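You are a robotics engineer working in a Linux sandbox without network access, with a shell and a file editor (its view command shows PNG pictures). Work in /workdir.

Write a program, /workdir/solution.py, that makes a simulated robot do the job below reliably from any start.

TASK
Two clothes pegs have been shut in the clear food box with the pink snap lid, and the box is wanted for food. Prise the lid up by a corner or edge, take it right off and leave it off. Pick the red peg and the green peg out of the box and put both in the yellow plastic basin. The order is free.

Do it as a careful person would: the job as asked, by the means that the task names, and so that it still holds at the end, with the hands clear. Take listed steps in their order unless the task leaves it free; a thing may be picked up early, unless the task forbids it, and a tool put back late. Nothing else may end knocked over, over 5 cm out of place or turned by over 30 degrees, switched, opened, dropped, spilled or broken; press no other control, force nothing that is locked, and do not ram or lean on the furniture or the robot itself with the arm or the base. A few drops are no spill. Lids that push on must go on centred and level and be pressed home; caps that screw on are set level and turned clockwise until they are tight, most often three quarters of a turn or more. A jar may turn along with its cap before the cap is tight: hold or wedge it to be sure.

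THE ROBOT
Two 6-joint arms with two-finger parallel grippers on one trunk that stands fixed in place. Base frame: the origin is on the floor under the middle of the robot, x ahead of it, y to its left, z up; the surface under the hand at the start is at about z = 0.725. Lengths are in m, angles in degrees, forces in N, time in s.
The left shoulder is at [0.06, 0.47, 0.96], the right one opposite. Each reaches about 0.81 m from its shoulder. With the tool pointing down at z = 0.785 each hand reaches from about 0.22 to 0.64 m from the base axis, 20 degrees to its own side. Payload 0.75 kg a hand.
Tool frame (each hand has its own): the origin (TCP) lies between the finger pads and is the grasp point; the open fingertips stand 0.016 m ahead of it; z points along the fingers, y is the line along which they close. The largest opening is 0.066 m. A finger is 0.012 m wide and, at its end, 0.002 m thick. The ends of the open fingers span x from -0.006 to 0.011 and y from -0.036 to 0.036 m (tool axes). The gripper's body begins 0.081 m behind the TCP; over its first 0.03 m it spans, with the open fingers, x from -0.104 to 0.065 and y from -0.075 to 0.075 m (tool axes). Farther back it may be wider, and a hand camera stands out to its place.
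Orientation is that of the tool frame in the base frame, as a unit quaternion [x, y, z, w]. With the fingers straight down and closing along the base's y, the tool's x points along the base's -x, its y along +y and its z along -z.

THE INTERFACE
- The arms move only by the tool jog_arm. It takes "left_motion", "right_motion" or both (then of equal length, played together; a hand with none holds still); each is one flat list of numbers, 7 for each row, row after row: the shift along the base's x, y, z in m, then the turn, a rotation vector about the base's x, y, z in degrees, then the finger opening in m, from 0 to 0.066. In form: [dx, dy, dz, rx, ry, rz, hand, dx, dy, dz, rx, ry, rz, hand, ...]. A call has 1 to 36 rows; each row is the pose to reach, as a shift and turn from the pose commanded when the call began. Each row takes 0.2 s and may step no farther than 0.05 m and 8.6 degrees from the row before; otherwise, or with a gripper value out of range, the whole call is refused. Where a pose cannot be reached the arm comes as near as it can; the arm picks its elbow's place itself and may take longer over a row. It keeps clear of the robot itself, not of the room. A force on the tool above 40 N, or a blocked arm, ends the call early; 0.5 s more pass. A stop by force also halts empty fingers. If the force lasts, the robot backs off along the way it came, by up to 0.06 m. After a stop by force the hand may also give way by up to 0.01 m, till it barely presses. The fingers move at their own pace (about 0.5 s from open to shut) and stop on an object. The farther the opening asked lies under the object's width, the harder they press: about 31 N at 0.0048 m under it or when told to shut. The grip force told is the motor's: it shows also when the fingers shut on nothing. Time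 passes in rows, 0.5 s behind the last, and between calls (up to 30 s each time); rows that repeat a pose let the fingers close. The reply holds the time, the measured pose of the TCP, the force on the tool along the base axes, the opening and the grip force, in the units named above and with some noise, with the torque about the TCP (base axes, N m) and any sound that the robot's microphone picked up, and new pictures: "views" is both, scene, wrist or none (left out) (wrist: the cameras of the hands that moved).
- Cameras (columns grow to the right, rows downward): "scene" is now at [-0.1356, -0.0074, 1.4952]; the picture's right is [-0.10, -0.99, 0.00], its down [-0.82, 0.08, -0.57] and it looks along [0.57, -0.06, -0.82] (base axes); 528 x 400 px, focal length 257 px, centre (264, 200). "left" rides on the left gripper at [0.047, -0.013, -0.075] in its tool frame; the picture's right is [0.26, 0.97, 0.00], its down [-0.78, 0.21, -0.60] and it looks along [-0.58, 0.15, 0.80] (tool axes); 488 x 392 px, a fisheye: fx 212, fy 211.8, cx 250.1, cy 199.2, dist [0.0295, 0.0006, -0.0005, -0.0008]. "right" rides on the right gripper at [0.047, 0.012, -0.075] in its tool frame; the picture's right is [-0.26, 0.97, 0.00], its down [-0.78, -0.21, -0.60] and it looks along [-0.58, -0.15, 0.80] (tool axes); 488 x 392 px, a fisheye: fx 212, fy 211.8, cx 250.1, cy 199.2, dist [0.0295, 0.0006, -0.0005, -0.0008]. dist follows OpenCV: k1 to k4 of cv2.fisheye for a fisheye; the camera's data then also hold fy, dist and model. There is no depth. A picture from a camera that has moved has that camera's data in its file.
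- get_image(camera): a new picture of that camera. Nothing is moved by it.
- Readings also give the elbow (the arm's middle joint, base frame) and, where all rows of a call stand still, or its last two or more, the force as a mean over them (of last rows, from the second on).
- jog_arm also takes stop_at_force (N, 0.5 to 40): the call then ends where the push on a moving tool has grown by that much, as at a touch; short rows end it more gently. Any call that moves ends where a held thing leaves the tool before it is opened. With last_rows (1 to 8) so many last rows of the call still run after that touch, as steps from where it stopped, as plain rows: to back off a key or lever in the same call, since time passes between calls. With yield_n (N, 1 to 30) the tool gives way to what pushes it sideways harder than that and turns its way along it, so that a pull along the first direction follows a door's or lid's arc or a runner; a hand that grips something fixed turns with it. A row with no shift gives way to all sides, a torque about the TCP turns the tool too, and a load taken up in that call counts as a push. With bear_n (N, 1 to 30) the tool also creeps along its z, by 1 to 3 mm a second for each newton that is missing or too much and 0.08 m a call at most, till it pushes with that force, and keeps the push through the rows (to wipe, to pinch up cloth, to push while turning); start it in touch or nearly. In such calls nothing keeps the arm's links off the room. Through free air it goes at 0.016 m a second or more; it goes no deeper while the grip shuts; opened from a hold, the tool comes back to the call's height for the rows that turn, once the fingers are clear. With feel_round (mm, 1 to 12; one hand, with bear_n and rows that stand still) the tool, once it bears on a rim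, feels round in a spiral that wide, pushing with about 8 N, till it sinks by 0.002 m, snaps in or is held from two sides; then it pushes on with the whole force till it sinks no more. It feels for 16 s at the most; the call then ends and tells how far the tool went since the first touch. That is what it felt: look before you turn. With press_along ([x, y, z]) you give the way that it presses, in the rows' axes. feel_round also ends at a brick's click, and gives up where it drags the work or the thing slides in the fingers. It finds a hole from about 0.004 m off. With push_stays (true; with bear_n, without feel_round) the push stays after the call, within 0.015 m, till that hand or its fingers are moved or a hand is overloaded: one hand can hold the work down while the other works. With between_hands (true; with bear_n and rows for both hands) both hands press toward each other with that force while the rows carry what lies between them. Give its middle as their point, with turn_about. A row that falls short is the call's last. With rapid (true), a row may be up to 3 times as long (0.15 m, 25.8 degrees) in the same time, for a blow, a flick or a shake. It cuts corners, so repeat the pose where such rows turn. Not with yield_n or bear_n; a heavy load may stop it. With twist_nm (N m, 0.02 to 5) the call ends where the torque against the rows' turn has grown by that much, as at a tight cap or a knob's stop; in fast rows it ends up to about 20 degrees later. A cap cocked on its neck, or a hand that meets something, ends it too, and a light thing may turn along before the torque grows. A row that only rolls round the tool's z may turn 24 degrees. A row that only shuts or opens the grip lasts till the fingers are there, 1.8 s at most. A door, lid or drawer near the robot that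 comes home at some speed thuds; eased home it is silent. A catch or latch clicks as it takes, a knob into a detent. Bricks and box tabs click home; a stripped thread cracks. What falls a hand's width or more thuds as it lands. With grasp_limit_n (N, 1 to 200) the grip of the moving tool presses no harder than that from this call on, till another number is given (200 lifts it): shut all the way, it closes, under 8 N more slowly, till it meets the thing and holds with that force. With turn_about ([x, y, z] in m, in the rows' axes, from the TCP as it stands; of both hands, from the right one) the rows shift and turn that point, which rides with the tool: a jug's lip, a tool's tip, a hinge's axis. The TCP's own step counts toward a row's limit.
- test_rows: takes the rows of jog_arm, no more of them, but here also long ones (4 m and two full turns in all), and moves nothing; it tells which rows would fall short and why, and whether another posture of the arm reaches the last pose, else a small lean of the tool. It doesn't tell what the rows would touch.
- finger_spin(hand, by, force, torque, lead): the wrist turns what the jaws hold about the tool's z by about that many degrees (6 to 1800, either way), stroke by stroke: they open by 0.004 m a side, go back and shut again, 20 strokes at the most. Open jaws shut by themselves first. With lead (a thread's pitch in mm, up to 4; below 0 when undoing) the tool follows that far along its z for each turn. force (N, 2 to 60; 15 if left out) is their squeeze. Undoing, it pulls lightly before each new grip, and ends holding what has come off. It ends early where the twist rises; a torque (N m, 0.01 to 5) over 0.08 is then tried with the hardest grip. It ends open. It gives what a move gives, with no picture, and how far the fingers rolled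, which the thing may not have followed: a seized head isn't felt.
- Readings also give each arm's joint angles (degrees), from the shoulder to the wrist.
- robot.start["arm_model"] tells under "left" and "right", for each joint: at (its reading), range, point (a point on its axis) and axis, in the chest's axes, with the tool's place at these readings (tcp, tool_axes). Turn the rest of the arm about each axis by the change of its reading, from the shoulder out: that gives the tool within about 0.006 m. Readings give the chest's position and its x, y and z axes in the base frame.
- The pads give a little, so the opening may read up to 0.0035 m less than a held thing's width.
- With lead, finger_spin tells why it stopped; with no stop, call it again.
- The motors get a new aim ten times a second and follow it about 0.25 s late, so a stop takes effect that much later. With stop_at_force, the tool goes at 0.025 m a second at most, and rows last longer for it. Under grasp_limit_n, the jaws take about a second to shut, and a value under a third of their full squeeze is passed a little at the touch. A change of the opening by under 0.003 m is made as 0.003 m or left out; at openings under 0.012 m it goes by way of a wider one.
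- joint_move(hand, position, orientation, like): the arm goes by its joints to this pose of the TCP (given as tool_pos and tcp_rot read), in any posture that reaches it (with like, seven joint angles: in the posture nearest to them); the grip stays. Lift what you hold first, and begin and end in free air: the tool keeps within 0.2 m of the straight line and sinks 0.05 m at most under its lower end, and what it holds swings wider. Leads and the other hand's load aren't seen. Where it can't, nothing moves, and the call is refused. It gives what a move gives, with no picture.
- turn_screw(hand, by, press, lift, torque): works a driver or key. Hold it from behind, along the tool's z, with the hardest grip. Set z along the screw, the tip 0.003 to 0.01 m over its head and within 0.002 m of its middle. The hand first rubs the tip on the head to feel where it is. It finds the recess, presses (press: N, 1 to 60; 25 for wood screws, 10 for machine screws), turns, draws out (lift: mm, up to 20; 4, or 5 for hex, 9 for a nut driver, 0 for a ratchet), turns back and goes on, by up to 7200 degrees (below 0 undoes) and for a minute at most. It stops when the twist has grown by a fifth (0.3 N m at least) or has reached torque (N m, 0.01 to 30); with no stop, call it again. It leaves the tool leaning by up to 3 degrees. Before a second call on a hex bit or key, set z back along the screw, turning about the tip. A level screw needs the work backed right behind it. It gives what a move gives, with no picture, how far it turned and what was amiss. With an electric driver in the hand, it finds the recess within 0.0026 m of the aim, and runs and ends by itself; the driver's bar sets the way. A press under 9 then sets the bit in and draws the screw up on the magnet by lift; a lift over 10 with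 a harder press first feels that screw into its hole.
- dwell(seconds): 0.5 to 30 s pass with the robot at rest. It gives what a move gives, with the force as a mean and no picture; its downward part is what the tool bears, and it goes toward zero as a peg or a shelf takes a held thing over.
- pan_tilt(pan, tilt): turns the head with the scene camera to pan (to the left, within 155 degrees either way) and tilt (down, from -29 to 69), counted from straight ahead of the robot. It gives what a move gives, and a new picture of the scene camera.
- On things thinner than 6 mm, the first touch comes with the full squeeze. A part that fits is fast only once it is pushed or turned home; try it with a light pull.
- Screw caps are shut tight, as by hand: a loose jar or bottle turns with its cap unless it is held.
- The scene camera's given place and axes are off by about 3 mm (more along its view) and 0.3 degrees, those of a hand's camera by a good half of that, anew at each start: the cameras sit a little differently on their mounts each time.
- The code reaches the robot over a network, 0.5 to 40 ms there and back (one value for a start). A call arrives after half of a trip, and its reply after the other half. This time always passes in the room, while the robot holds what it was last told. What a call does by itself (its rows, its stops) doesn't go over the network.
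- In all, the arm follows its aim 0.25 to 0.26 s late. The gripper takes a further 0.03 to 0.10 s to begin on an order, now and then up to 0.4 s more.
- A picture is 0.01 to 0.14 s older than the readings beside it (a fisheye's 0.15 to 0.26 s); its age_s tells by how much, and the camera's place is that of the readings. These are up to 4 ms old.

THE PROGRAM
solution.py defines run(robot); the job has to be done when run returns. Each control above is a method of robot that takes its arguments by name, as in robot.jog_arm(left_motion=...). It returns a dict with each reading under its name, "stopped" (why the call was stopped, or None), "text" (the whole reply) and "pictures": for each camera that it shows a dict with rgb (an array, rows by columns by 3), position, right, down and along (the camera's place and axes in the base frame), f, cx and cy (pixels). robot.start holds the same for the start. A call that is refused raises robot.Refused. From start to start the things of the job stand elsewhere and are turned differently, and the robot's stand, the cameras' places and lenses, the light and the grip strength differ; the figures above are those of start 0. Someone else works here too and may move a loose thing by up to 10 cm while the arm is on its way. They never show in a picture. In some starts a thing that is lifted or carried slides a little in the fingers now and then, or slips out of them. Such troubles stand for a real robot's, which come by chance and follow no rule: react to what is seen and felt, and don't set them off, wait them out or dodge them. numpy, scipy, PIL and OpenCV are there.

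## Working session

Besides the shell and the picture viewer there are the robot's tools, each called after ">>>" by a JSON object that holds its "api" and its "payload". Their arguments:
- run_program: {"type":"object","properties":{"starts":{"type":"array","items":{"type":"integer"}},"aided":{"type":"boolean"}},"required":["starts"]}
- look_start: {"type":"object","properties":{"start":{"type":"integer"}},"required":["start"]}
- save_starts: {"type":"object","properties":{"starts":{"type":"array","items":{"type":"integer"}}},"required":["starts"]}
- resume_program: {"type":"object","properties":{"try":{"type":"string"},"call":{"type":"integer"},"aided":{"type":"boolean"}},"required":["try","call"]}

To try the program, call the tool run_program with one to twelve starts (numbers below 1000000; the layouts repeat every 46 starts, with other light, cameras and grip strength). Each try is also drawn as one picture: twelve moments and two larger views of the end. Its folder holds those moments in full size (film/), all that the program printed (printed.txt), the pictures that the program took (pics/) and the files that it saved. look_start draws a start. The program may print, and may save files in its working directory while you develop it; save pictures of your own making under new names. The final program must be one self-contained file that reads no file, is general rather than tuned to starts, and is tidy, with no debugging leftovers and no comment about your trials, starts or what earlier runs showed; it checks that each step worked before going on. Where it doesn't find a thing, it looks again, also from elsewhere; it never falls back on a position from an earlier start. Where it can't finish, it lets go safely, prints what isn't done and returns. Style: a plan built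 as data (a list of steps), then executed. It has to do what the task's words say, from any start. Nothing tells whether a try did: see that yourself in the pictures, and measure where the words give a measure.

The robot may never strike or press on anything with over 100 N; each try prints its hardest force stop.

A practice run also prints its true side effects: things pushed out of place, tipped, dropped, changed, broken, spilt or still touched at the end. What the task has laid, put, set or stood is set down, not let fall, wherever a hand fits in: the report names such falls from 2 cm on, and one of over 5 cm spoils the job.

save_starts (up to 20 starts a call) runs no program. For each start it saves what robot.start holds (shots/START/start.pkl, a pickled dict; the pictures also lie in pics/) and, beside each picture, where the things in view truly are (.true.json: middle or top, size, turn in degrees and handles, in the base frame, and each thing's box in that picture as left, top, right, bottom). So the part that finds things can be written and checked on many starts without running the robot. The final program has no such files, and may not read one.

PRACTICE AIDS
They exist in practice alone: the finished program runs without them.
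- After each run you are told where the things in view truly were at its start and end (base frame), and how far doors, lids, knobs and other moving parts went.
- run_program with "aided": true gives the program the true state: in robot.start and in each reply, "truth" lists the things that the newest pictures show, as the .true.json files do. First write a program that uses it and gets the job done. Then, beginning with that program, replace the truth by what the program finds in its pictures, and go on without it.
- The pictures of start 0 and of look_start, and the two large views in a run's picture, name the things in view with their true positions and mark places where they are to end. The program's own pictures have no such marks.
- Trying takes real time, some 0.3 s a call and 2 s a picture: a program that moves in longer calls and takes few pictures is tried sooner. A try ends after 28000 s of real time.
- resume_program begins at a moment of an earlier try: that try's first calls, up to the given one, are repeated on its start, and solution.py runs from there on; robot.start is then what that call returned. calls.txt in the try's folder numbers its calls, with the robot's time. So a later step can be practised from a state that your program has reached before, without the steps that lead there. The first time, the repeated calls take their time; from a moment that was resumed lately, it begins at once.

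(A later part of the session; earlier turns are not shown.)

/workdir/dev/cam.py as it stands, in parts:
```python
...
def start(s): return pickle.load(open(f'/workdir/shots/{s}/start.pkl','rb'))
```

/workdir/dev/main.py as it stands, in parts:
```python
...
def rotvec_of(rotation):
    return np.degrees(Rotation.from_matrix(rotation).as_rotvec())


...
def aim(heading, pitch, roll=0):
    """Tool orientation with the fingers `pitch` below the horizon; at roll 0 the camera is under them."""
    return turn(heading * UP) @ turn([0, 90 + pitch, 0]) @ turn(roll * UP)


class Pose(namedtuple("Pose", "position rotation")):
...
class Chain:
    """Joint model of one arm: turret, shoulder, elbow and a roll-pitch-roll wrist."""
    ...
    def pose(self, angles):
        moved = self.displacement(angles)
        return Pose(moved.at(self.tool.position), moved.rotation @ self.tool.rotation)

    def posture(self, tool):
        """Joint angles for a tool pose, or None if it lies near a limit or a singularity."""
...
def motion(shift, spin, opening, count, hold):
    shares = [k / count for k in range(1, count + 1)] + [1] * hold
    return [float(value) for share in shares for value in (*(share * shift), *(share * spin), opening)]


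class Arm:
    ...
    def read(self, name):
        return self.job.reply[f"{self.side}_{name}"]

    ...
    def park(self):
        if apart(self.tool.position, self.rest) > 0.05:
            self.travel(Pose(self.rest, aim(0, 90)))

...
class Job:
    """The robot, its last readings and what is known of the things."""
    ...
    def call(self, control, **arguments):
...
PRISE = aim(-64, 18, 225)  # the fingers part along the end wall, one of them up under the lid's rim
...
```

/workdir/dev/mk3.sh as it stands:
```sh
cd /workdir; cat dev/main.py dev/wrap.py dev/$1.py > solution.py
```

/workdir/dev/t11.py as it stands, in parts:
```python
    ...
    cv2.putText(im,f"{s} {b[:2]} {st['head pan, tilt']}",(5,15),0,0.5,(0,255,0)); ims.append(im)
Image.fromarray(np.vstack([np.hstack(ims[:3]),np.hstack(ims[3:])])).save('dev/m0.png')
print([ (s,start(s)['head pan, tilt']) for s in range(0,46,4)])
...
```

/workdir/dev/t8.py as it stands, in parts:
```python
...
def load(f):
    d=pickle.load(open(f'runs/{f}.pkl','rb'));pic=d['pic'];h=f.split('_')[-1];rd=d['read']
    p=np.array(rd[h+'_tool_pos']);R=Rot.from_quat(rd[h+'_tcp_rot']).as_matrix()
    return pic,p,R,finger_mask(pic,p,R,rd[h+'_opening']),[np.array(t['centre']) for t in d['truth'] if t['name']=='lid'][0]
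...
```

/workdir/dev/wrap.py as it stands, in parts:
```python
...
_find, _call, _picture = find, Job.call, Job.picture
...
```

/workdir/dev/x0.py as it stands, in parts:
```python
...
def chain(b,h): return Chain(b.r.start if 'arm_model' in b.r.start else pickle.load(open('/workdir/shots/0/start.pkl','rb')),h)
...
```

```bash
cd /workdir && cat > dev/f2.py <<'EOF'

def run(robot):
    job = Job(robot); rng = np.random.default_rng(1); log = []
    job.left.park(); job.right.park()
    for arm, pos, R in ((job.left, [0.46, 0.25, 0.95], aim(0, 90)), (job.left, [0.45, 0.2, 0.93], PRISE), (job.right, [0.45, -0.05, 0.95], aim(45, 60)), (job.right, [0.4, -0.25, 0.9], aim(0, 90))):
        cmd = Pose(np.array(pos), R); q0 = arm.chain.posture(cmd)
        job.call("joint_move", hand=arm.side, position=cmd.position.tolist(), orientation=Rotation.from_matrix(R).as_quat().tolist(), like=np.insert(q0, 2, 0).tolist())
        q = q0.copy(); s = np.ones(6)
        for k in range(70):
            log.append(dict(side=arm.side, q0=q0, cmd=tuple(cmd), qc=q.copy(), qm=arm.chain.posture(arm.tool), qr=arm.angles, tool=tuple(arm.tool), F=arm.read('wrist_force'), T=arm.read('torque'), t=job.reply['clock']))
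            if k % 10 == 0:
                s = -np.sign(q - q0 + 1e-3 * rng.normal(size=6)); d = s * rng.uniform(2.5, 3.5, 6)
            elif k % 10 == 9:
                d = 0 * s
            else:
                d = s * rng.choice([0.1, 0.2, 0.3], 6) * (1 if k < 40 else -2)
            q = q + d; new = arm.chain.pose(q)
            sh, sp = new.position - cmd.position, rotvec_of(new.rotation @ cmd.rotation.T)
            _call(job, "jog_arm", **{f"{arm.side}_motion": motion(sh, sp, 0.03, 1 if k % 10 else 4, 0)})
            cmd = new
        arm.park()
    _pickle.dump(log, open('log.pkl', 'wb'))
EOF
sh dev/mk3.sh f2
```

```text
(no output)
```

>>> {"api": "run_program", "payload": {"starts": [0,7], "aided": true}}

```text
start 0: the program ran to its end; ended at 252 s after 298 calls; force stops 0; side effects: none; picture: runs/023_start0/film.png
truly, at the start (base frame, m): food box middle [0.45, 0.02, 0.789], turned 90.0 degrees; plastic basin middle [0.364, -0.228, 0.751], turned -159.0 degrees; lid middle [0.45, 0.02, 0.816], turned 90.0 degrees; round chopping board middle [0.47, 0.02, 0.742], turned 90.0 degrees; clothes peg middle [0.651, 0.214, 0.73], turned 90.0 degrees; clothes peg jaw middle [0.651, 0.225, 0.73], turned to -0.0 degrees (shut 0.0, open 26.0)
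truly, at the end (base frame, m): food box middle [0.45, 0.02, 0.789], turned 90.0 degrees; plastic basin middle [0.364, -0.228, 0.751], turned -159.0 degrees; tea cup middle [0.552, -0.719, 0.781], turned 90.0 degrees; tea cup middle [0.558, -0.795, 0.781], turned 90.0 degrees; tea tray middle [0.665, -0.65, 0.742], turned 87.0 degrees; tea cup middle [0.623, -0.798, 0.781], turned 90.0 degrees
truly, parts that move: clothes peg jaw turns from 0 (shut) to 26 (open) degrees: -0 at the start, -0 to -0 on the way, -0 at the end
[2.1] park<<module> l JM -> [317, 569, 967] F [14, 4, 3] 0.066 q [-21, -12, 118, 0, 76, -21]  
[2.9] travel<park l [0, 1, 7] -> [316, 571, 972] F [8, 2, -3] 0.066 q   
[4.8] park<<module> r JM -> [318, -569, 968] F [14, -4, 4] 0.066 q [-21, -12, 118, 0, 76, -21]  
[5.6] travel<park r [-1, 0, 6] -> [317, -571, 973] F [13, -5, 3] 0.066 q   
[7.3] <module><_run_code l JM -> [454, 253, 928] F [-15, 9, -3] 0.066 q [29, 21, 83, 0, 76, 29]  
[64.6] park<<module> l JM -> [319, 571, 967] F [14, 4, 2] 0.03 q [-21, -12, 118, 0, 75, -21]  
[65.9] travel<park l [-2, -1, 7] -> [316, 570, 975] F [12, 3, 1] 0.066 q   
[68.8] <module><_run_code l JM -> [454, 186, 926] F [0, 2, 4] 0.066 q [18, 16, 126, 116, 50, -10]  
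[126.2] travel<park l [0, 0, 34] -> [465, 194, 944] F [-2, 0, -10] 0.066 q   
[129.2] park<<module> l JM -> [315, 567, 963] F [2, 0, -9] 0.066 q [-21, -12, 119, 0, 75, -21]  
[129.9] travel<park l [2, 2, 11] -> [317, 571, 974] F [1, 0, -10] 0.066 q   
[132.0] <module><_run_code r JM -> [450, -51, 926] F [-12, -15, 0] 0.066 q [48, 26, 81, -2, 45, 4]  
[189.5] park<<module> r JM -> [320, -570, 967] F [14, -5, 1] 0.03 q [-21, -12, 118, 0, 75, -21]  
[190.8] travel<park r [-3, 0, 7] -> [316, -570, 974] F [13, -6, 2] 0.066 q   
[192.6] <module><_run_code r JM -> [393, -255, 880] F [-12, -8, 1] 0.066 q [33, 15, 102, 0, 64, 32]  
[249.0] travel<park r [0, 0, 55] -> [370, -246, 925] F [0, 0, -9] 0.066 q   
[250.8] park<<module> r JM -> [320, -569, 967] F [14, -6, 1] 0.066 q [-21, -12, 118, 0, 75, -21]  
[251.5] travel<park r [-3, 0, 7] -> [316, -571, 974] F [14, -4, 1] 0.066 q

start 7: the program ran to its end; ended at 253 s after 298 calls; force stops 0; side effects: none; picture: runs/023_start7/film.png
truly, at the start (base frame, m): food box middle [0.394, 0.15, 0.789], turned 90.0 degrees; plastic basin middle [0.389, -0.132, 0.751], turned -102.0 degrees; lid middle [0.394, 0.15, 0.816], turned 90.0 degrees; round chopping board middle [0.414, 0.15, 0.742], turned 90.0 degrees; clothes peg middle [0.595, 0.344, 0.73], turned 90.0 degrees; clothes peg jaw middle [0.595, 0.355, 0.73], turned to -0.0 degrees (shut 0.0, open 26.0)
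truly, at the end (base frame, m): food box middle [0.394, 0.15, 0.789], turned 90.0 degrees; plastic basin middle [0.389, -0.132, 0.751], turned -102.0 degrees; tea cup middle [0.551, -0.519, 0.781], turned 90.0 degrees; tea cup middle [0.558, -0.595, 0.781], turned 90.0 degrees; garlic clove middle [0.535, -0.72, 0.732], turned 111.0 degrees; tea cup middle [0.622, -0.598, 0.781], turned 90.0 degrees; garlic clove middle [0.534, -0.754, 0.732], turned 136.0 degrees; garlic clove middle [0.576, -0.722, 0.732], turned 161.0 degrees; garlic clove middle [0.575, -0.756, 0.732], turned -174.0 degrees; stone pestle middle [0.634, -0.749, 0.8], turned 90.0 degrees; teapot lid middle [0.718, -0.566, 0.888], turned -120.0 degrees; clothes peg jaw middle [0.595, 0.355, 0.73], turned to -0.0 degrees (shut 0.0, open 26.0); tea tray middle [0.665, -0.45, 0.742], turned 87.0 degrees; teapot middle [0.719, -0.563, 0.818], turned -120.0 degrees; clothes peg middle [0.595, 0.344, 0.73], turned 90.0 degrees
truly, parts that move: clothes peg jaw turns from 0 (shut) to 26 (open) degrees: -0 at the start, -0 to -0 on the way, -0 at the end
[1.7] park<<module> l JM -> [317, 569, 967] F [12, 4, 2] 0.0659 q [-21, -12, 118, 0, 76, -21]  
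[2.5] travel<park l [-1, 0, 7] -> [317, 570, 973] F [13, 4, 3] 0.0659 q   
[4.7] park<<module> r JM -> [317, -569, 966] F [12, -3, 3] 0.0659 q [-21, -12, 118, 0, 76, -21]  
[5.5] travel<park r [-1, -1, 8] -> [316, -571, 973] F [13, -5, 3] 0.0659 q   
[7.2] <module><_run_code l JM -> [455, 253, 929] F [-15, 8, -2] 0.0659 q [29, 21, 83, 0, 77, 28]  
[65.5] park<<module> l JM -> [318, 570, 967] F [14, 3, -1] 0.0299 q [-21, -12, 118, 0, 75, -20]  
[66.2] travel<park l [-2, 0, 7] -> [316, 570, 972] F [12, 3, -1] 0.0659 q   
[69.2] <module><_run_code l JM -> [456, 186, 927] F [2, 1, 6] 0.0659 q [18, 16, 126, 116, 50, -10]  
[126.6] travel<park l [0, 0, 34] -> [464, 194, 943] F [0, 0, -9] 0.0659 q   
[129.5] park<<module> l JM -> [316, 567, 963] F [4, 0, -7] 0.0659 q [-21, -12, 119, 0, 75, -21]  
[130.2] travel<park l [1, 2, 11] -> [317, 571, 973] F [3, 1, -8] 0.0659 q   
[132.3] <module><_run_code r JM -> [451, -51, 926] F [-11, -13, 0] 0.0659 q [48, 26, 80, -2, 45, 4]  
[191.1] park<<module> r JM -> [319, -570, 967] F [13, -4, -1] 0.0299 q [-21, -12, 118, 0, 75, -21]  
[191.8] travel<park r [-2, 0, 7] -> [317, -570, 973] F [10, -5, -1] 0.0659 q   
[193.6] <module><_run_code r JM -> [393, -255, 880] F [-10, -7, 1] 0.0659 q [33, 15, 102, 0, 64, 33]  
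[250.0] travel<park r [0, 0, 54] -> [371, -246, 926] F [1, 1, -9] 0.0659 q   
[251.8] park<<module> r JM -> [319, -569, 967] F [13, -4, 0] 0.0659 q [-21, -12, 118, 0, 75, -21]  
[252.6] travel<park r [-2, -1, 7] -> [316, -571, 973] F [9, -3, -3] 0.0659 q
```

```bash
cd /workdir && cat > dev/t16.py <<'EOF'
import pickle, numpy as np, matplotlib
matplotlib.use('Agg'); import matplotlib.pyplot as plt
fig, ax = plt.subplots(6, 2, figsize=(20, 13))
for c, s in enumerate((0, 7)):
    L = pickle.load(open(f'runs/023_start{s}/log.pkl', 'rb'))
    qc = np.array([l['qc'] for l in L]); qm = np.array([l['qm'] if l['qm'] is not None else np.full(6, np.nan) for l in L])
    for j in range(6):
        e = qc[:, j] - qm[:, j]
        d = np.r_[0, np.diff(qm[:, j])]
        ax[j, c].plot(e, '-', c='gray', lw=0.5)
        ax[j, c].scatter(range(len(e)), e, c=np.where(d > 0.04, 'r', np.where(d < -0.04, 'b', 'k')), s=10); ax[j, c].grid()
        for b in (70, 140, 210): ax[j, c].axvline(b)
plt.tight_layout(); plt.savefig('dev/m0.png', dpi=80)
EOF
python dev/t16.py
```

```text
Traceback (most recent call last):
  File "/workdir/dev/t16.py", line 1, in <module>
    import pickle, numpy as np, matplotlib
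ModuleNotFoundError: No module named 'matplotlib'
```

```bash
cd /workdir && cat > dev/t16.py <<'EOF'
import pickle, numpy as np
from PIL import Image, ImageDraw
W,H=1500,150
im=Image.new('RGB',(W,H*6*1),'white'); D=ImageDraw.Draw(im)
import sys
s=int(sys.argv[1])
L = pickle.load(open(f'runs/023_start{s}/log.pkl', 'rb'))
qc = np.array([l['qc'] for l in L]); qm = np.array([l['qm'] if l['qm'] is not None else np.full(6, np.nan) for l in L])
for j in range(6):
    e = qc[:, j] - qm[:, j]; d = np.r_[0, np.diff(qm[:, j])]
    Y=lambda v:H*j+H/2-v*35
    for g in (-2,-1,0,1,2): D.line([0,Y(g),W,Y(g)],fill=(200,200,200) if g else (100,100,100)); D.text((0,Y(g)-5),str(g),fill='black')
    for k in range(len(e)):
        if np.isnan(e[k]): continue
        x=20+k*5.2
        D.ellipse([x-2,Y(e[k])-2,x+2,Y(e[k])+2],fill='red' if d[k]>0.04 else 'blue' if d[k]<-0.04 else 'black')
        if k%70==0: D.line([x,0,x,H*6],fill='green')
im.save('dev/m0.png')
EOF
python dev/t16.py 0
```

```text
(no output)
```

View /workdir/dev/m0.png

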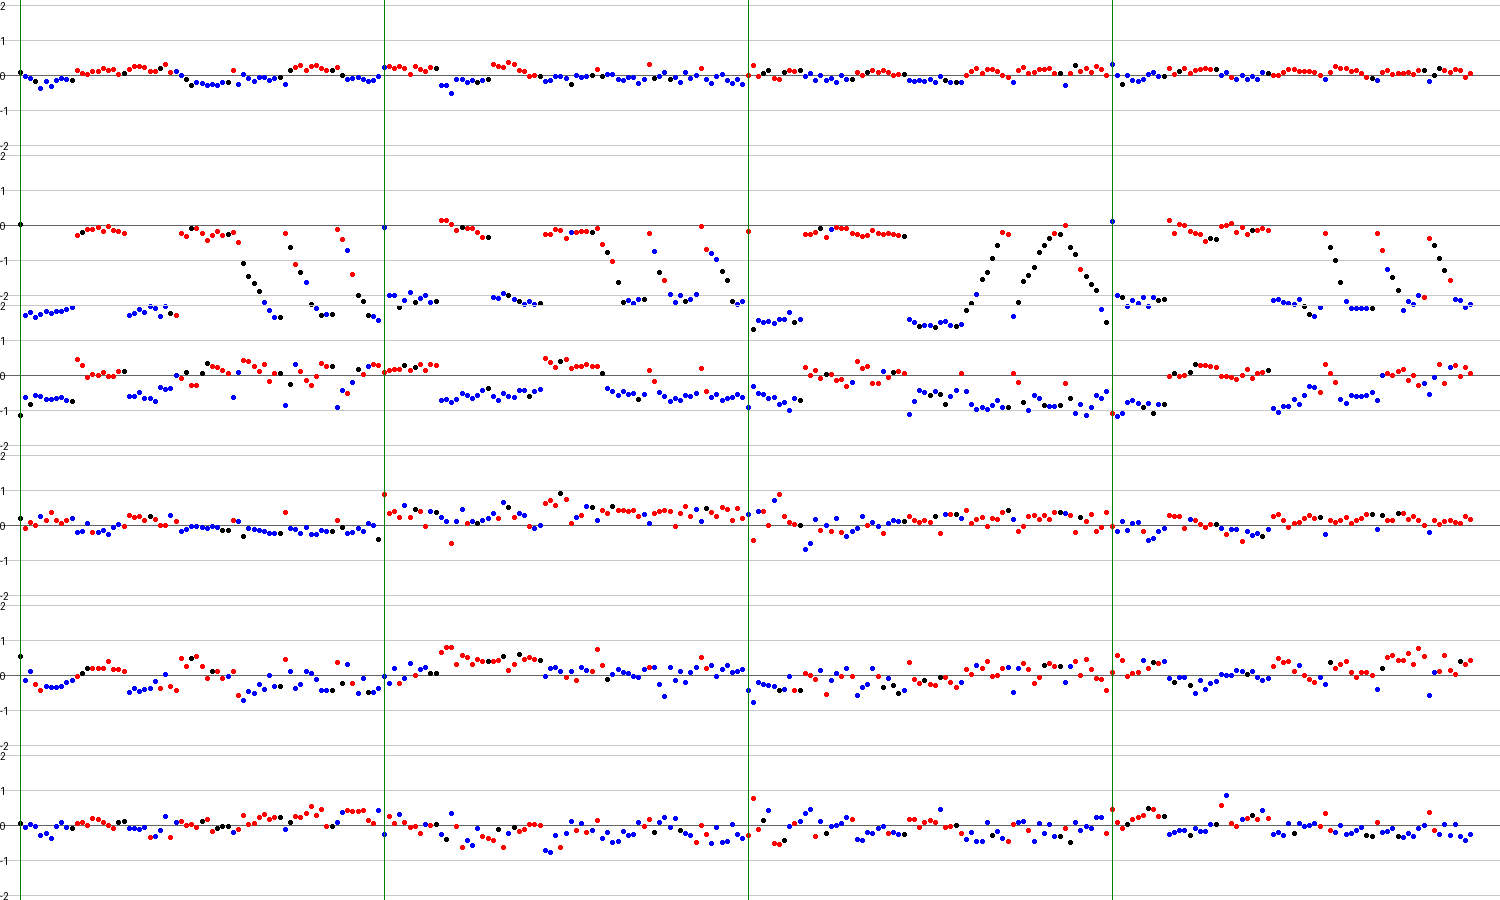

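```bash
cd /workdir && cat > dev/t17.py <<'EOF'
import pickle, numpy as np, sys
np.set_printoptions(precision=2, suppress=True, linewidth=220)
L = pickle.load(open(f'runs/023_start0/log.pkl', 'rb'))
for k in list(range(0,32))+list(range(220,242)):
    l=L[k]; p=L[k-1]
    print(k, 'dqc', l['qc']-p['qc'], 'dqm', l['qm']-p['qm'], 'e', l['qc']-l['qm'], 'qr-qm', l['qr']-l['qm'], (1000*(l['cmd'][0]-l['tool'][0])).round(1))
EOF
python dev/t17.py
```

```text
0 dqc [ -5.63   7.93 -20.95  -2.28  11.27  -2.8 ] dqm [ -5.68   5.63 -19.72  -2.32  11.17  -3.1 ] e [ 0.08  0.02 -1.17  0.19  0.53  0.04] qr-qm [-0.04 -0.01 -0.08  0.09  0.02 -0.02] [ 2.6 -2.9  5.8]
1 dqc [-3.33 -2.91 -3.05  2.53 -3.25 -3.04] dqm [-3.2  -0.29 -3.57  2.81 -2.57 -2.93] e [-0.04 -2.6  -0.65 -0.09 -0.15 -0.07] qr-qm [ 0.07 -0.01 -0.01 -0.12  0.09  0.11] [ 2.5 -0.4 25.5]
2 dqc [-0.3 -0.1 -0.2  0.3 -0.1 -0.1] dqm [-0.25 -0.21  0.    0.14 -0.34 -0.17] e [-0.09 -2.49 -0.85  0.07  0.09  0.01] qr-qm [ 0.02 -0.   -0.11  0.04  0.13 -0.12] [ 2.4 -0.5 25.7]
3 dqc [-0.1 -0.2 -0.3  0.1 -0.2 -0.2] dqm [-0.02 -0.06 -0.57  0.17  0.17 -0.15] e [-0.17 -2.63 -0.59 -0.01 -0.28 -0.04] qr-qm [-0.06 -0.04  0.06  0.07 -0.04 -0.06] [ 2.8  0.4 25.6]
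4 dqc [-0.3 -0.1 -0.2  0.1 -0.1 -0.3] dqm [-0.1  -0.17 -0.18 -0.14  0.05 -0.05] e [-0.38 -2.56 -0.6   0.24 -0.43 -0.29] qr-qm [-0.07 -0.08  0.14  0.11 -0.09 -0.01] [ 3.6  1.  25.3]
5 dqc [-0.1 -0.1 -0.2  0.2 -0.1 -0.3] dqm [-0.28 -0.19 -0.1   0.32 -0.21 -0.35] e [-0.2  -2.47 -0.7   0.12 -0.32 -0.24] qr-qm [ 0.01  0.01 -0.06 -0.01  0.02  0.04] [ 3.1  0.1 25.1]
6 dqc [-0.3 -0.3 -0.1  0.3 -0.1 -0.2] dqm [-0.15 -0.24 -0.1   0.08 -0.07 -0.05] e [-0.34 -2.54 -0.7   0.34 -0.36 -0.39] qr-qm [-0.03 -0.05 -0.06  0.02  0.09 -0.11] [ 3.2  0.5 25.8]
7 dqc [-0.3 -0.1 -0.3  0.1 -0.1 -0.3] dqm [-0.47 -0.16 -0.32  0.31 -0.09 -0.65] e [-0.17 -2.48 -0.68  0.13 -0.37 -0.05] qr-qm [ 0.04  0.01 -0.03  0.01  0.08  0.03] [ 2.7 -0.1 25.2]
8 dqc [-0.2 -0.2 -0.1  0.1 -0.2 -0.2] dqm [-0.28 -0.2  -0.12  0.18 -0.23 -0.31] e [-0.09 -2.48 -0.66  0.06 -0.33  0.07] qr-qm [ 0.02  0.   -0.02  0.03  0.11 -0.05] [ 2.2 -0.3 25.2]
9 dqc [-0.2 -0.3 -0.2  0.2 -0.3 -0.3] dqm [-0.15 -0.37 -0.12  0.12 -0.42 -0.17] e [-0.14 -2.41 -0.74  0.14 -0.21 -0.06] qr-qm [-0.03 -0.03  0.1   0.01 -0.07  0.02] [ 2.1 -0.  25.1]
10 dqc [0. 0. 0. 0. 0. 0.] dqm [ 0.03 -0.05  0.02 -0.05 -0.07  0.04] e [-0.17 -2.36 -0.76  0.19 -0.15 -0.1 ] qr-qm [-0.06 -0.07 -0.01  0.06 -0.   -0.02] [ 2.   0.1 24.7]
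11 dqc [ 3.09  2.76  3.34 -3.01  3.01  3.25] dqm [ 2.8   0.69  2.13 -2.61  2.92  3.12] e [ 0.13 -0.29  0.45 -0.21 -0.05  0.03] qr-qm [-0.05 -0.06  0.05  0.07 -0.02 -0.04] [-1.8  0.6 -0.1]
12 dqc [ 0.1  0.1  0.2 -0.3  0.1  0.3] dqm [ 0.18  0.02  0.37 -0.33  0.02  0.25] e [ 0.04 -0.21  0.28 -0.19  0.03  0.08] qr-qm [-0.04 -0.08  0.08 -0.   -0.04  0.01] [-1.1  0.9  0.2]
13 dqc [ 0.3  0.3  0.3 -0.1  0.2  0.3] dqm [ 0.34  0.23  0.66 -0.33  0.04  0.41] e [ 0.   -0.14 -0.07  0.04  0.19 -0.03] qr-qm [-0.08 -0.01  0.03  0.12  0.02 -0.1 ] [-0.4  0.1  1.5]
14 dqc [ 0.2  0.1  0.2 -0.1  0.1  0.3] dqm [0.11 0.09 0.1  0.16 0.11 0.08] e [ 0.09 -0.13  0.03 -0.22  0.18  0.2 ] qr-qm [ 0.01 -0.01  0.03 -0.03  0.01 -0.08] [-0.7  0.4  0.9]
15 dqc [ 0.3  0.3  0.3 -0.3  0.1  0.2] dqm [ 0.28  0.24  0.33 -0.31  0.1   0.23] e [ 0.11 -0.07 -0.   -0.2   0.18  0.16] qr-qm [-0.07 -0.05  0.    0.08  0.01 -0.01] [-0.6  0.2  0.6]
16 dqc [ 0.2  0.1  0.3 -0.1  0.3  0.2] dqm [ 0.14  0.21  0.23 -0.15  0.28  0.29] e [ 0.17 -0.18  0.07 -0.16  0.2   0.08] qr-qm [-0.01 -0.06  0.08  0.03 -0.07  0.  ] [-1.3 -0.2  1.1]
17 dqc [ 0.1  0.3  0.2 -0.3  0.3  0.1] dqm [ 0.16  0.17  0.33 -0.2   0.12  0.2 ] e [ 0.12 -0.06 -0.05 -0.26  0.38 -0.02] qr-qm [ 0.04 -0.03  0.05  0.02  0.01  0.  ] [-1.   0.5  0.7]
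18 dqc [ 0.2  0.1  0.3 -0.2  0.3  0.3] dqm [ 0.18  0.2   0.28 -0.39  0.51  0.38] e [ 0.14 -0.15 -0.03 -0.07  0.17 -0.11] qr-qm [-0.04 -0.13  0.17  0.11 -0.1  -0.08] [-0.8 -0.5  1.4]
19 dqc [ 0.3  0.3  0.3 -0.1  0.1  0.2] dqm [ 0.42  0.34  0.17 -0.19  0.11  0.01] e [ 0.02 -0.2   0.09  0.02  0.16  0.08] qr-qm [-0.06  0.03 -0.01  0.1   0.09  0.01] [-0.9  0.3  1.1]
20 dqc [0. 0. 0. 0. 0. 0.] dqm [-0.01  0.05 -0.02  0.06  0.07 -0.03] e [ 0.03 -0.24  0.11 -0.04  0.09  0.11] qr-qm [-0.05 -0.02  0.01  0.04  0.03  0.04] [-0.7  0.3  1.4]
21 dqc [ 3.33 -3.39 -3.16  2.75 -3.27 -2.71] dqm [ 3.21 -1.04 -2.45  2.42 -2.66 -2.51] e [ 0.15 -2.59 -0.6   0.29 -0.51 -0.09] qr-qm [ 0.04  0.02  0.06  0.02 -0.01 -0.05] [ 1.8 -3.7 25.2]
22 dqc [ 0.3 -0.3 -0.1  0.1 -0.3 -0.3] dqm [ 0.21 -0.37 -0.08  0.18 -0.43 -0.3 ] e [ 0.24 -2.52 -0.62  0.21 -0.38 -0.09] qr-qm [ 0.03 -0.01 -0.06 -0.06  0.02  0.05] [ 1.1 -3.8 24.7]
23 dqc [ 0.2 -0.1 -0.1  0.2 -0.3 -0.1] dqm [ 0.19 -0.2  -0.22  0.17 -0.2  -0.07] e [ 0.25 -2.42 -0.5   0.23 -0.48 -0.12] qr-qm [ 0.04 -0.01  0.06 -0.03 -0.08  0.02] [ 0.8 -3.8 23.3]
24 dqc [ 0.1 -0.3 -0.3  0.1 -0.2 -0.2] dqm [ 0.13 -0.23 -0.14  0.19 -0.26 -0.26] e [ 0.22 -2.49 -0.67  0.14 -0.42 -0.06] qr-qm [ 0.01 -0.08 -0.   -0.12 -0.02  0.08] [ 1.3 -3.5 24.9]
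25 dqc [ 0.2 -0.1 -0.2  0.1 -0.2 -0.2] dqm [ 0.31 -0.25 -0.2  -0.01 -0.23  0.09] e [ 0.11 -2.34 -0.67  0.25 -0.39 -0.35] qr-qm [-0.   -0.03 -0.   -0.02  0.01 -0.01] [ 1.5 -2.9 23.8]
26 dqc [ 0.2 -0.1 -0.2  0.2 -0.3 -0.2] dqm [ 0.2  -0.07 -0.11  0.29 -0.51 -0.22] e [ 0.1  -2.37 -0.76  0.16 -0.19 -0.33] qr-qm [-0.01 -0.06  0.01 -0.    0.01  0.01] [ 1.2 -2.4 24.6]
27 dqc [ 0.1 -0.3 -0.2  0.2 -0.1 -0.2] dqm [ 0.03 -0.07 -0.59  0.36  0.1  -0.38] e [ 0.17 -2.6  -0.36 -0.   -0.38 -0.15] qr-qm [-0.04 -0.09  0.1   0.03 -0.08 -0.01] [ 0.2 -1.7 24.4]
28 dqc [ 0.3 -0.3 -0.1  0.2 -0.1 -0.3] dqm [ 0.18 -0.58 -0.04  0.21 -0.51 -0.69] e [ 0.3  -2.32 -0.42 -0.01  0.03  0.23] qr-qm [-0.01 -0.01 -0.06 -0.08  0.13  0.07] [-1.4 -1.9 22.2]
29 dqc [ 0.1 -0.2 -0.3  0.2 -0.3 -0.1] dqm [ 0.34  0.02 -0.34 -0.09  0.05  0.48] e [ 0.06 -2.54 -0.38  0.28 -0.32 -0.35] qr-qm [-0.05 -0.03 -0.01  0.01  0.08 -0.11] [-0.2 -1.5 24.2]
30 dqc [0. 0. 0. 0. 0. 0.] dqm [-0.05  0.05 -0.37  0.19  0.13 -0.42] e [ 0.11 -2.59 -0.01  0.09 -0.45  0.07] qr-qm [-0.   -0.08  0.06 -0.08 -0.05  0.01] [-1.  -0.7 22.5]
31 dqc [-3.2   2.63  2.88 -2.92  3.16  2.96] dqm [-3.07  0.28  2.97 -2.65  2.26  2.92] e [-0.02 -0.24 -0.1  -0.19  0.46  0.11] qr-qm [-0.04 -0.06 -0.02 -0.03  0.09 -0.01] [-0.6  1.4  2.4]
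220 dqc [0. 0. 0. 0. 0. 0.] dqm [-0.   -0.04  0.   -0.07 -0.06  0.02] e [-0.03 -2.13 -0.84 -0.11  0.38  0.23] qr-qm [ 0.02  0.03 -0.05  0.05  0.11 -0.06] [ 3.4  1.1 19.5]
221 dqc [ 3.47  3.34  2.51  2.97 -3.09 -3.39] dqm [ 3.26  1.08  1.72  2.58 -2.6  -2.87] e [ 0.18  0.13 -0.05  0.28 -0.11 -0.28] qr-qm [ 0.06  0.05 -0.17 -0.03  0.11  0.02] [-0.8  2.1 -0.7]
222 dqc [ 0.2  0.2  0.1  0.1 -0.1 -0.3] dqm [ 0.37  0.58  0.01  0.13  0.01 -0.37] e [ 0.02 -0.25  0.05  0.25 -0.23 -0.22] qr-qm [-0.    0.07 -0.07  0.14 -0.   -0.12] [0.  1.1 1.6]
223 dqc [ 0.1  0.3  0.1  0.2 -0.2 -0.1] dqm [ 0.02  0.04  0.18  0.21 -0.35 -0.17] e [ 0.09  0.   -0.04  0.25 -0.07 -0.15] qr-qm [-0.03  0.02  0.04 -0.07 -0.05  0.05] [-0.5  1.4  0.1]
224 dqc [ 0.3  0.3  0.2  0.3 -0.2 -0.3] dqm [ 0.21  0.31  0.18  0.66 -0.2  -0.29] e [ 0.19 -0.01 -0.02 -0.11 -0.07 -0.16] qr-qm [ 0.06  0.01 -0.04 -0.03  0.05 -0.06] [-0.3  0.9  0.1]
225 dqc [ 0.3  0.1  0.1  0.2 -0.2 -0.1] dqm [ 0.45  0.29  0.01 -0.07  0.02  0.03] e [ 0.04 -0.19  0.07  0.16 -0.29 -0.29] qr-qm [ 0.01  0.03 -0.05  0.05  0.03 -0.09] [0.2 1.  1. ]
226 dqc [ 0.2  0.1  0.2  0.3 -0.3 -0.2] dqm [ 0.11  0.16 -0.03  0.35 -0.07 -0.38] e [ 0.13 -0.25  0.3   0.11 -0.53 -0.11] qr-qm [ 0.01 -0.03 -0.02 -0.   -0.   -0.01] [-0.5  1.2  0.4]
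227 dqc [ 0.1  0.1  0.2  0.1 -0.1 -0.3] dqm [ 0.09  0.12  0.23  0.21 -0.47 -0.23] e [ 0.14 -0.27  0.27  0.   -0.16 -0.18] qr-qm [-0.08  0.05 -0.05  0.09  0.06 -0.18] [-1.3  0.4  0.6]
228 dqc [ 0.3  0.2  0.1  0.1 -0.3 -0.3] dqm [ 0.25  0.4   0.1   0.17 -0.05 -0.28] e [ 0.2  -0.47  0.27 -0.07 -0.41 -0.19] qr-qm [-0.03  0.05 -0.05 -0.08  0.02  0.01] [-0.4  1.1  2. ]
229 dqc [ 0.1  0.1  0.2  0.3 -0.2 -0.2] dqm [ 0.14  0.03  0.21  0.21 -0.37 -0.41] e [ 0.15 -0.39  0.26  0.02 -0.24  0.01] qr-qm [ 0.03  0.03 -0.06  0.01 -0.02 -0.09] [-0.9  0.8  1.6]
230 dqc [0. 0. 0. 0. 0. 0.] dqm [ 0.01  0.01  0.05  0.   -0.06  0.01] e [ 0.15 -0.4   0.21  0.02 -0.18  0.01] qr-qm [ 0.02  0.02 -0.01  0.01  0.04 -0.09] [-0.8  0.8  1.9]
231 dqc [-3.26  3.42  2.91 -2.53 -2.68  2.79] dqm [-3.1   3.07  3.17 -2.41 -2.88  2.25] e [-0.   -0.05 -0.05 -0.1   0.02  0.55] qr-qm [ 0.03  0.05 -0.08  0.01  0.02 -0.04] [ 0.4 -0.2  0.6]
232 dqc [-0.2  0.1  0.1 -0.1 -0.1  0.2] dqm [-0.29  0.07  0.09  0.05 -0.07 -0.08] e [ 0.08 -0.03 -0.04 -0.26 -0.01  0.83] qr-qm [ 0.02  0.07 -0.17 -0.04  0.09  0.04] [ 0.3 -0.1  0.4]
233 dqc [-0.1  0.1  0.1 -0.1 -0.3  0.3] dqm [ 0.05  0.04  0.14 -0.22 -0.29  1.1 ] e [-0.07  0.03 -0.08 -0.14 -0.02  0.03] qr-qm [-0.04  0.03 -0.11  0.08  0.08 -0.05] [ 0.8 -0.6  0.1]
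234 dqc [-0.3  0.3  0.1 -0.3 -0.1  0.2] dqm [-0.25  0.53  0.15 -0.32 -0.24  0.28] e [-0.12 -0.2  -0.13 -0.12  0.12 -0.04] qr-qm [ 0.01 -0.   -0.06  0.09  0.13 -0.03] [ 1.2 -0.8  2. ]
235 dqc [-0.1  0.3  0.2 -0.3 -0.2  0.1] dqm [-0.2   0.18  0.1   0.05 -0.19 -0.1 ] e [-0.02 -0.08 -0.03 -0.48  0.11  0.16] qr-qm [ 0.01  0.02 -0.06 -0.06  0.12  0.07] [ 0.7 -1.5  0.8]
236 dqc [-0.3  0.1  0.3 -0.2 -0.1  0.1] dqm [-0.19  0.28  0.11 -0.5   0.01  0.08] e [-0.13 -0.26  0.16 -0.17  0.    0.18] qr-qm [ 0.01  0.04  0.02  0.05  0.01 -0.01] [ 0.1 -1.6  1.2]
237 dqc [-0.1  0.1  0.3 -0.2 -0.3  0.1] dqm [-0.18 -0.01  0.57 -0.07 -0.4  -0.01] e [-0.05 -0.15 -0.11 -0.31  0.1   0.28] qr-qm [-0.02  0.05 -0.14  0.01  0.11 -0.  ] [ 1.1 -0.9  1.5]
238 dqc [-0.2  0.2  0.3 -0.1 -0.3  0.1] dqm [-0.11  0.21  0.15 -0.16 -0.13  0.22] e [-0.14 -0.15  0.05 -0.24 -0.07  0.16] qr-qm [-0.01  0.04 -0.09  0.07  0.03 -0.13] [ 0.9 -1.4  0.9]
239 dqc [-0.1  0.1  0.1 -0.1 -0.2  0.1] dqm [-0.3   0.05  0.06 -0.03 -0.12 -0.16] e [ 0.06 -0.1   0.08 -0.32 -0.15  0.42] qr-qm [-0.01  0.1  -0.05  0.    0.05  0.04] [ 0.4 -0.4  0.4]
240 dqc [0. 0. 0. 0. 0. 0.] dqm [ 0.02  0.07 -0.04 -0.18 -0.06  0.23] e [ 0.04 -0.17  0.12 -0.14 -0.09  0.2 ] qr-qm [-0.02  0.03 -0.01  0.08 -0.09 -0.09] [-0.1 -0.2  0.7]
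241 dqc [ 2.54 -3.27 -2.74  2.83  3.08 -3.5 ] dqm [ 2.61 -1.29 -1.67  2.44  2.74 -3.02] e [-0.02 -2.15 -0.95  0.25  0.25 -0.28] qr-qm [-0.03  0.02 -0.04  0.04 -0.03 -0.07] [ 6.6  4.7 18.9]
```

```bash
cd /workdir && cat > dev/t18.py <<'EOF'
import pickle, numpy as np, sys
sys.path.insert(0,'dev'); from main import *; import cam
np.set_printoptions(precision=2, suppress=True, linewidth=220)
for s in (0,7):
  L = pickle.load(open(f'runs/023_start{s}/log.pkl', 'rb'))
  S = cam.start(s)
  for b in range(4):
    B=[l for l in L[b*70:(b+1)*70] if l['qm'] is not None]
    ch=Chain(S,B[0]['side']); taus=[];es=[];ds=[]
    for i,l in enumerate(B):
        now=ch.pose(l['qm']); J=[]
        for n in 0.01*np.eye(6):
            p=ch.pose(l['qm']+n); J.append(np.r_[p.position-now.position, np.radians(rotvec_of(p.rotation@now.rotation.T))]/np.radians(0.01))
        taus.append(-np.array(J)@np.r_[l['F'],l['T']]); es.append(l['qc']-l['qm']); ds.append(l['qc']-B[i-1]['qc'] if b or 1 else 0)
    taus,es,ds=map(np.array,(taus,es,ds))
    out=[]
    for j in range(3):
        k,c=np.polyfit(np.radians(es[:,j]),taus[:,j],1)
        up=ds[1:40,j]>0; dn=ds[1:40,j]<0
        out.append(f"j{j}: K {k:.0f} c {c:.2f} e+ {np.median(es[1:40][up,j]):.2f} e- {np.median(es[1:40][dn,j]):.2f} tau+ {np.median(taus[1:40][up,j]):.2f} tau- {np.median(taus[1:40][dn,j]):.2f}")
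    print(s,b,B[0]['q0'][:3],' | '.join(out))
EOF
python dev/t18.py
```

```text
0 0 [28.82 21.32 81.81] j0: K 70 c 0.03 e+ 0.12 e- -0.21 tau+ 0.38 tau- -0.20 | j1: K 80 c 1.78 e+ -0.19 e- -2.49 tau+ 2.12 tau- -3.50 | j2: K 313 c 1.88 e+ 0.05 e- -0.65 tau+ 1.85 tau- -1.96
0 1 [ 17.95  16.4  126.54] j0: K 235 c -0.03 e+ 0.19 e- -0.15 tau+ 0.88 tau- -0.93 | j1: K 174 c 2.46 e+ -0.17 e- -2.12 tau+ 1.88 tau- -3.65 | j2: K 301 c 0.39 e+ 0.24 e- -0.60 tau+ 1.88 tau- -2.70
0 2 [47.57 25.86 79.83] j0: K 71 c 0.02 e+ 0.06 e- -0.16 tau+ 0.16 tau- -0.24 | j1: K 130 c 1.87 e+ -0.26 e- -2.78 tau+ 3.13 tau- -4.40 | j2: K 370 c 1.88 e+ 0.01 e- -0.62 tau+ 2.93 tau- -2.46
0 3 [ 32.9   15.27 101.28] j0: K 60 c 0.01 e+ 0.11 e- -0.04 tau+ 0.08 tau- -0.11 | j1: K 119 c 2.29 e+ -0.15 e- -2.19 tau+ 2.33 tau- -3.42 | j2: K 321 c 2.31 e+ 0.01 e- -0.84 tau+ 2.41 tau- -2.54
7 0 [28.81 21.25 81.87] j0: K 77 c 0.02 e+ 0.17 e- -0.17 tau+ 0.33 tau- -0.31 | j1: K 77 c 1.78 e+ -0.10 e- -2.52 tau+ 2.06 tau- -3.17 | j2: K 372 c 2.79 e+ -0.06 e- -0.59 tau+ 1.56 tau- -1.54
7 1 [ 17.92  16.32 126.6 ] j0: K 260 c 0.12 e+ 0.22 e- -0.12 tau+ 1.56 tau- -0.93 | j1: K 182 c 2.63 e+ -0.16 e- -2.16 tau+ 2.16 tau- -3.95 | j2: K 319 c 0.90 e+ 0.13 e- -0.60 tau+ 1.73 tau- -2.39
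7 2 [47.58 25.86 79.78] j0: K 84 c 0.02 e+ 0.14 e- -0.19 tau+ 0.36 tau- -0.30 | j1: K 120 c 1.79 e+ -0.31 e- -2.68 tau+ 2.55 tau- -4.13 | j2: K 278 c 1.32 e+ -0.03 e- -0.80 tau+ 1.69 tau- -1.53
7 3 [ 32.92  15.26 101.24] j0: K 50 c -0.03 e+ 0.17 e- -0.13 tau+ 0.19 tau- -0.23 | j1: K 101 c 1.72 e+ -0.13 e- -2.22 tau+ 2.05 tau- -3.04 | j2: K 301 c 2.22 e+ -0.08 e- -0.75 tau+ 1.58 tau- -1.54
```

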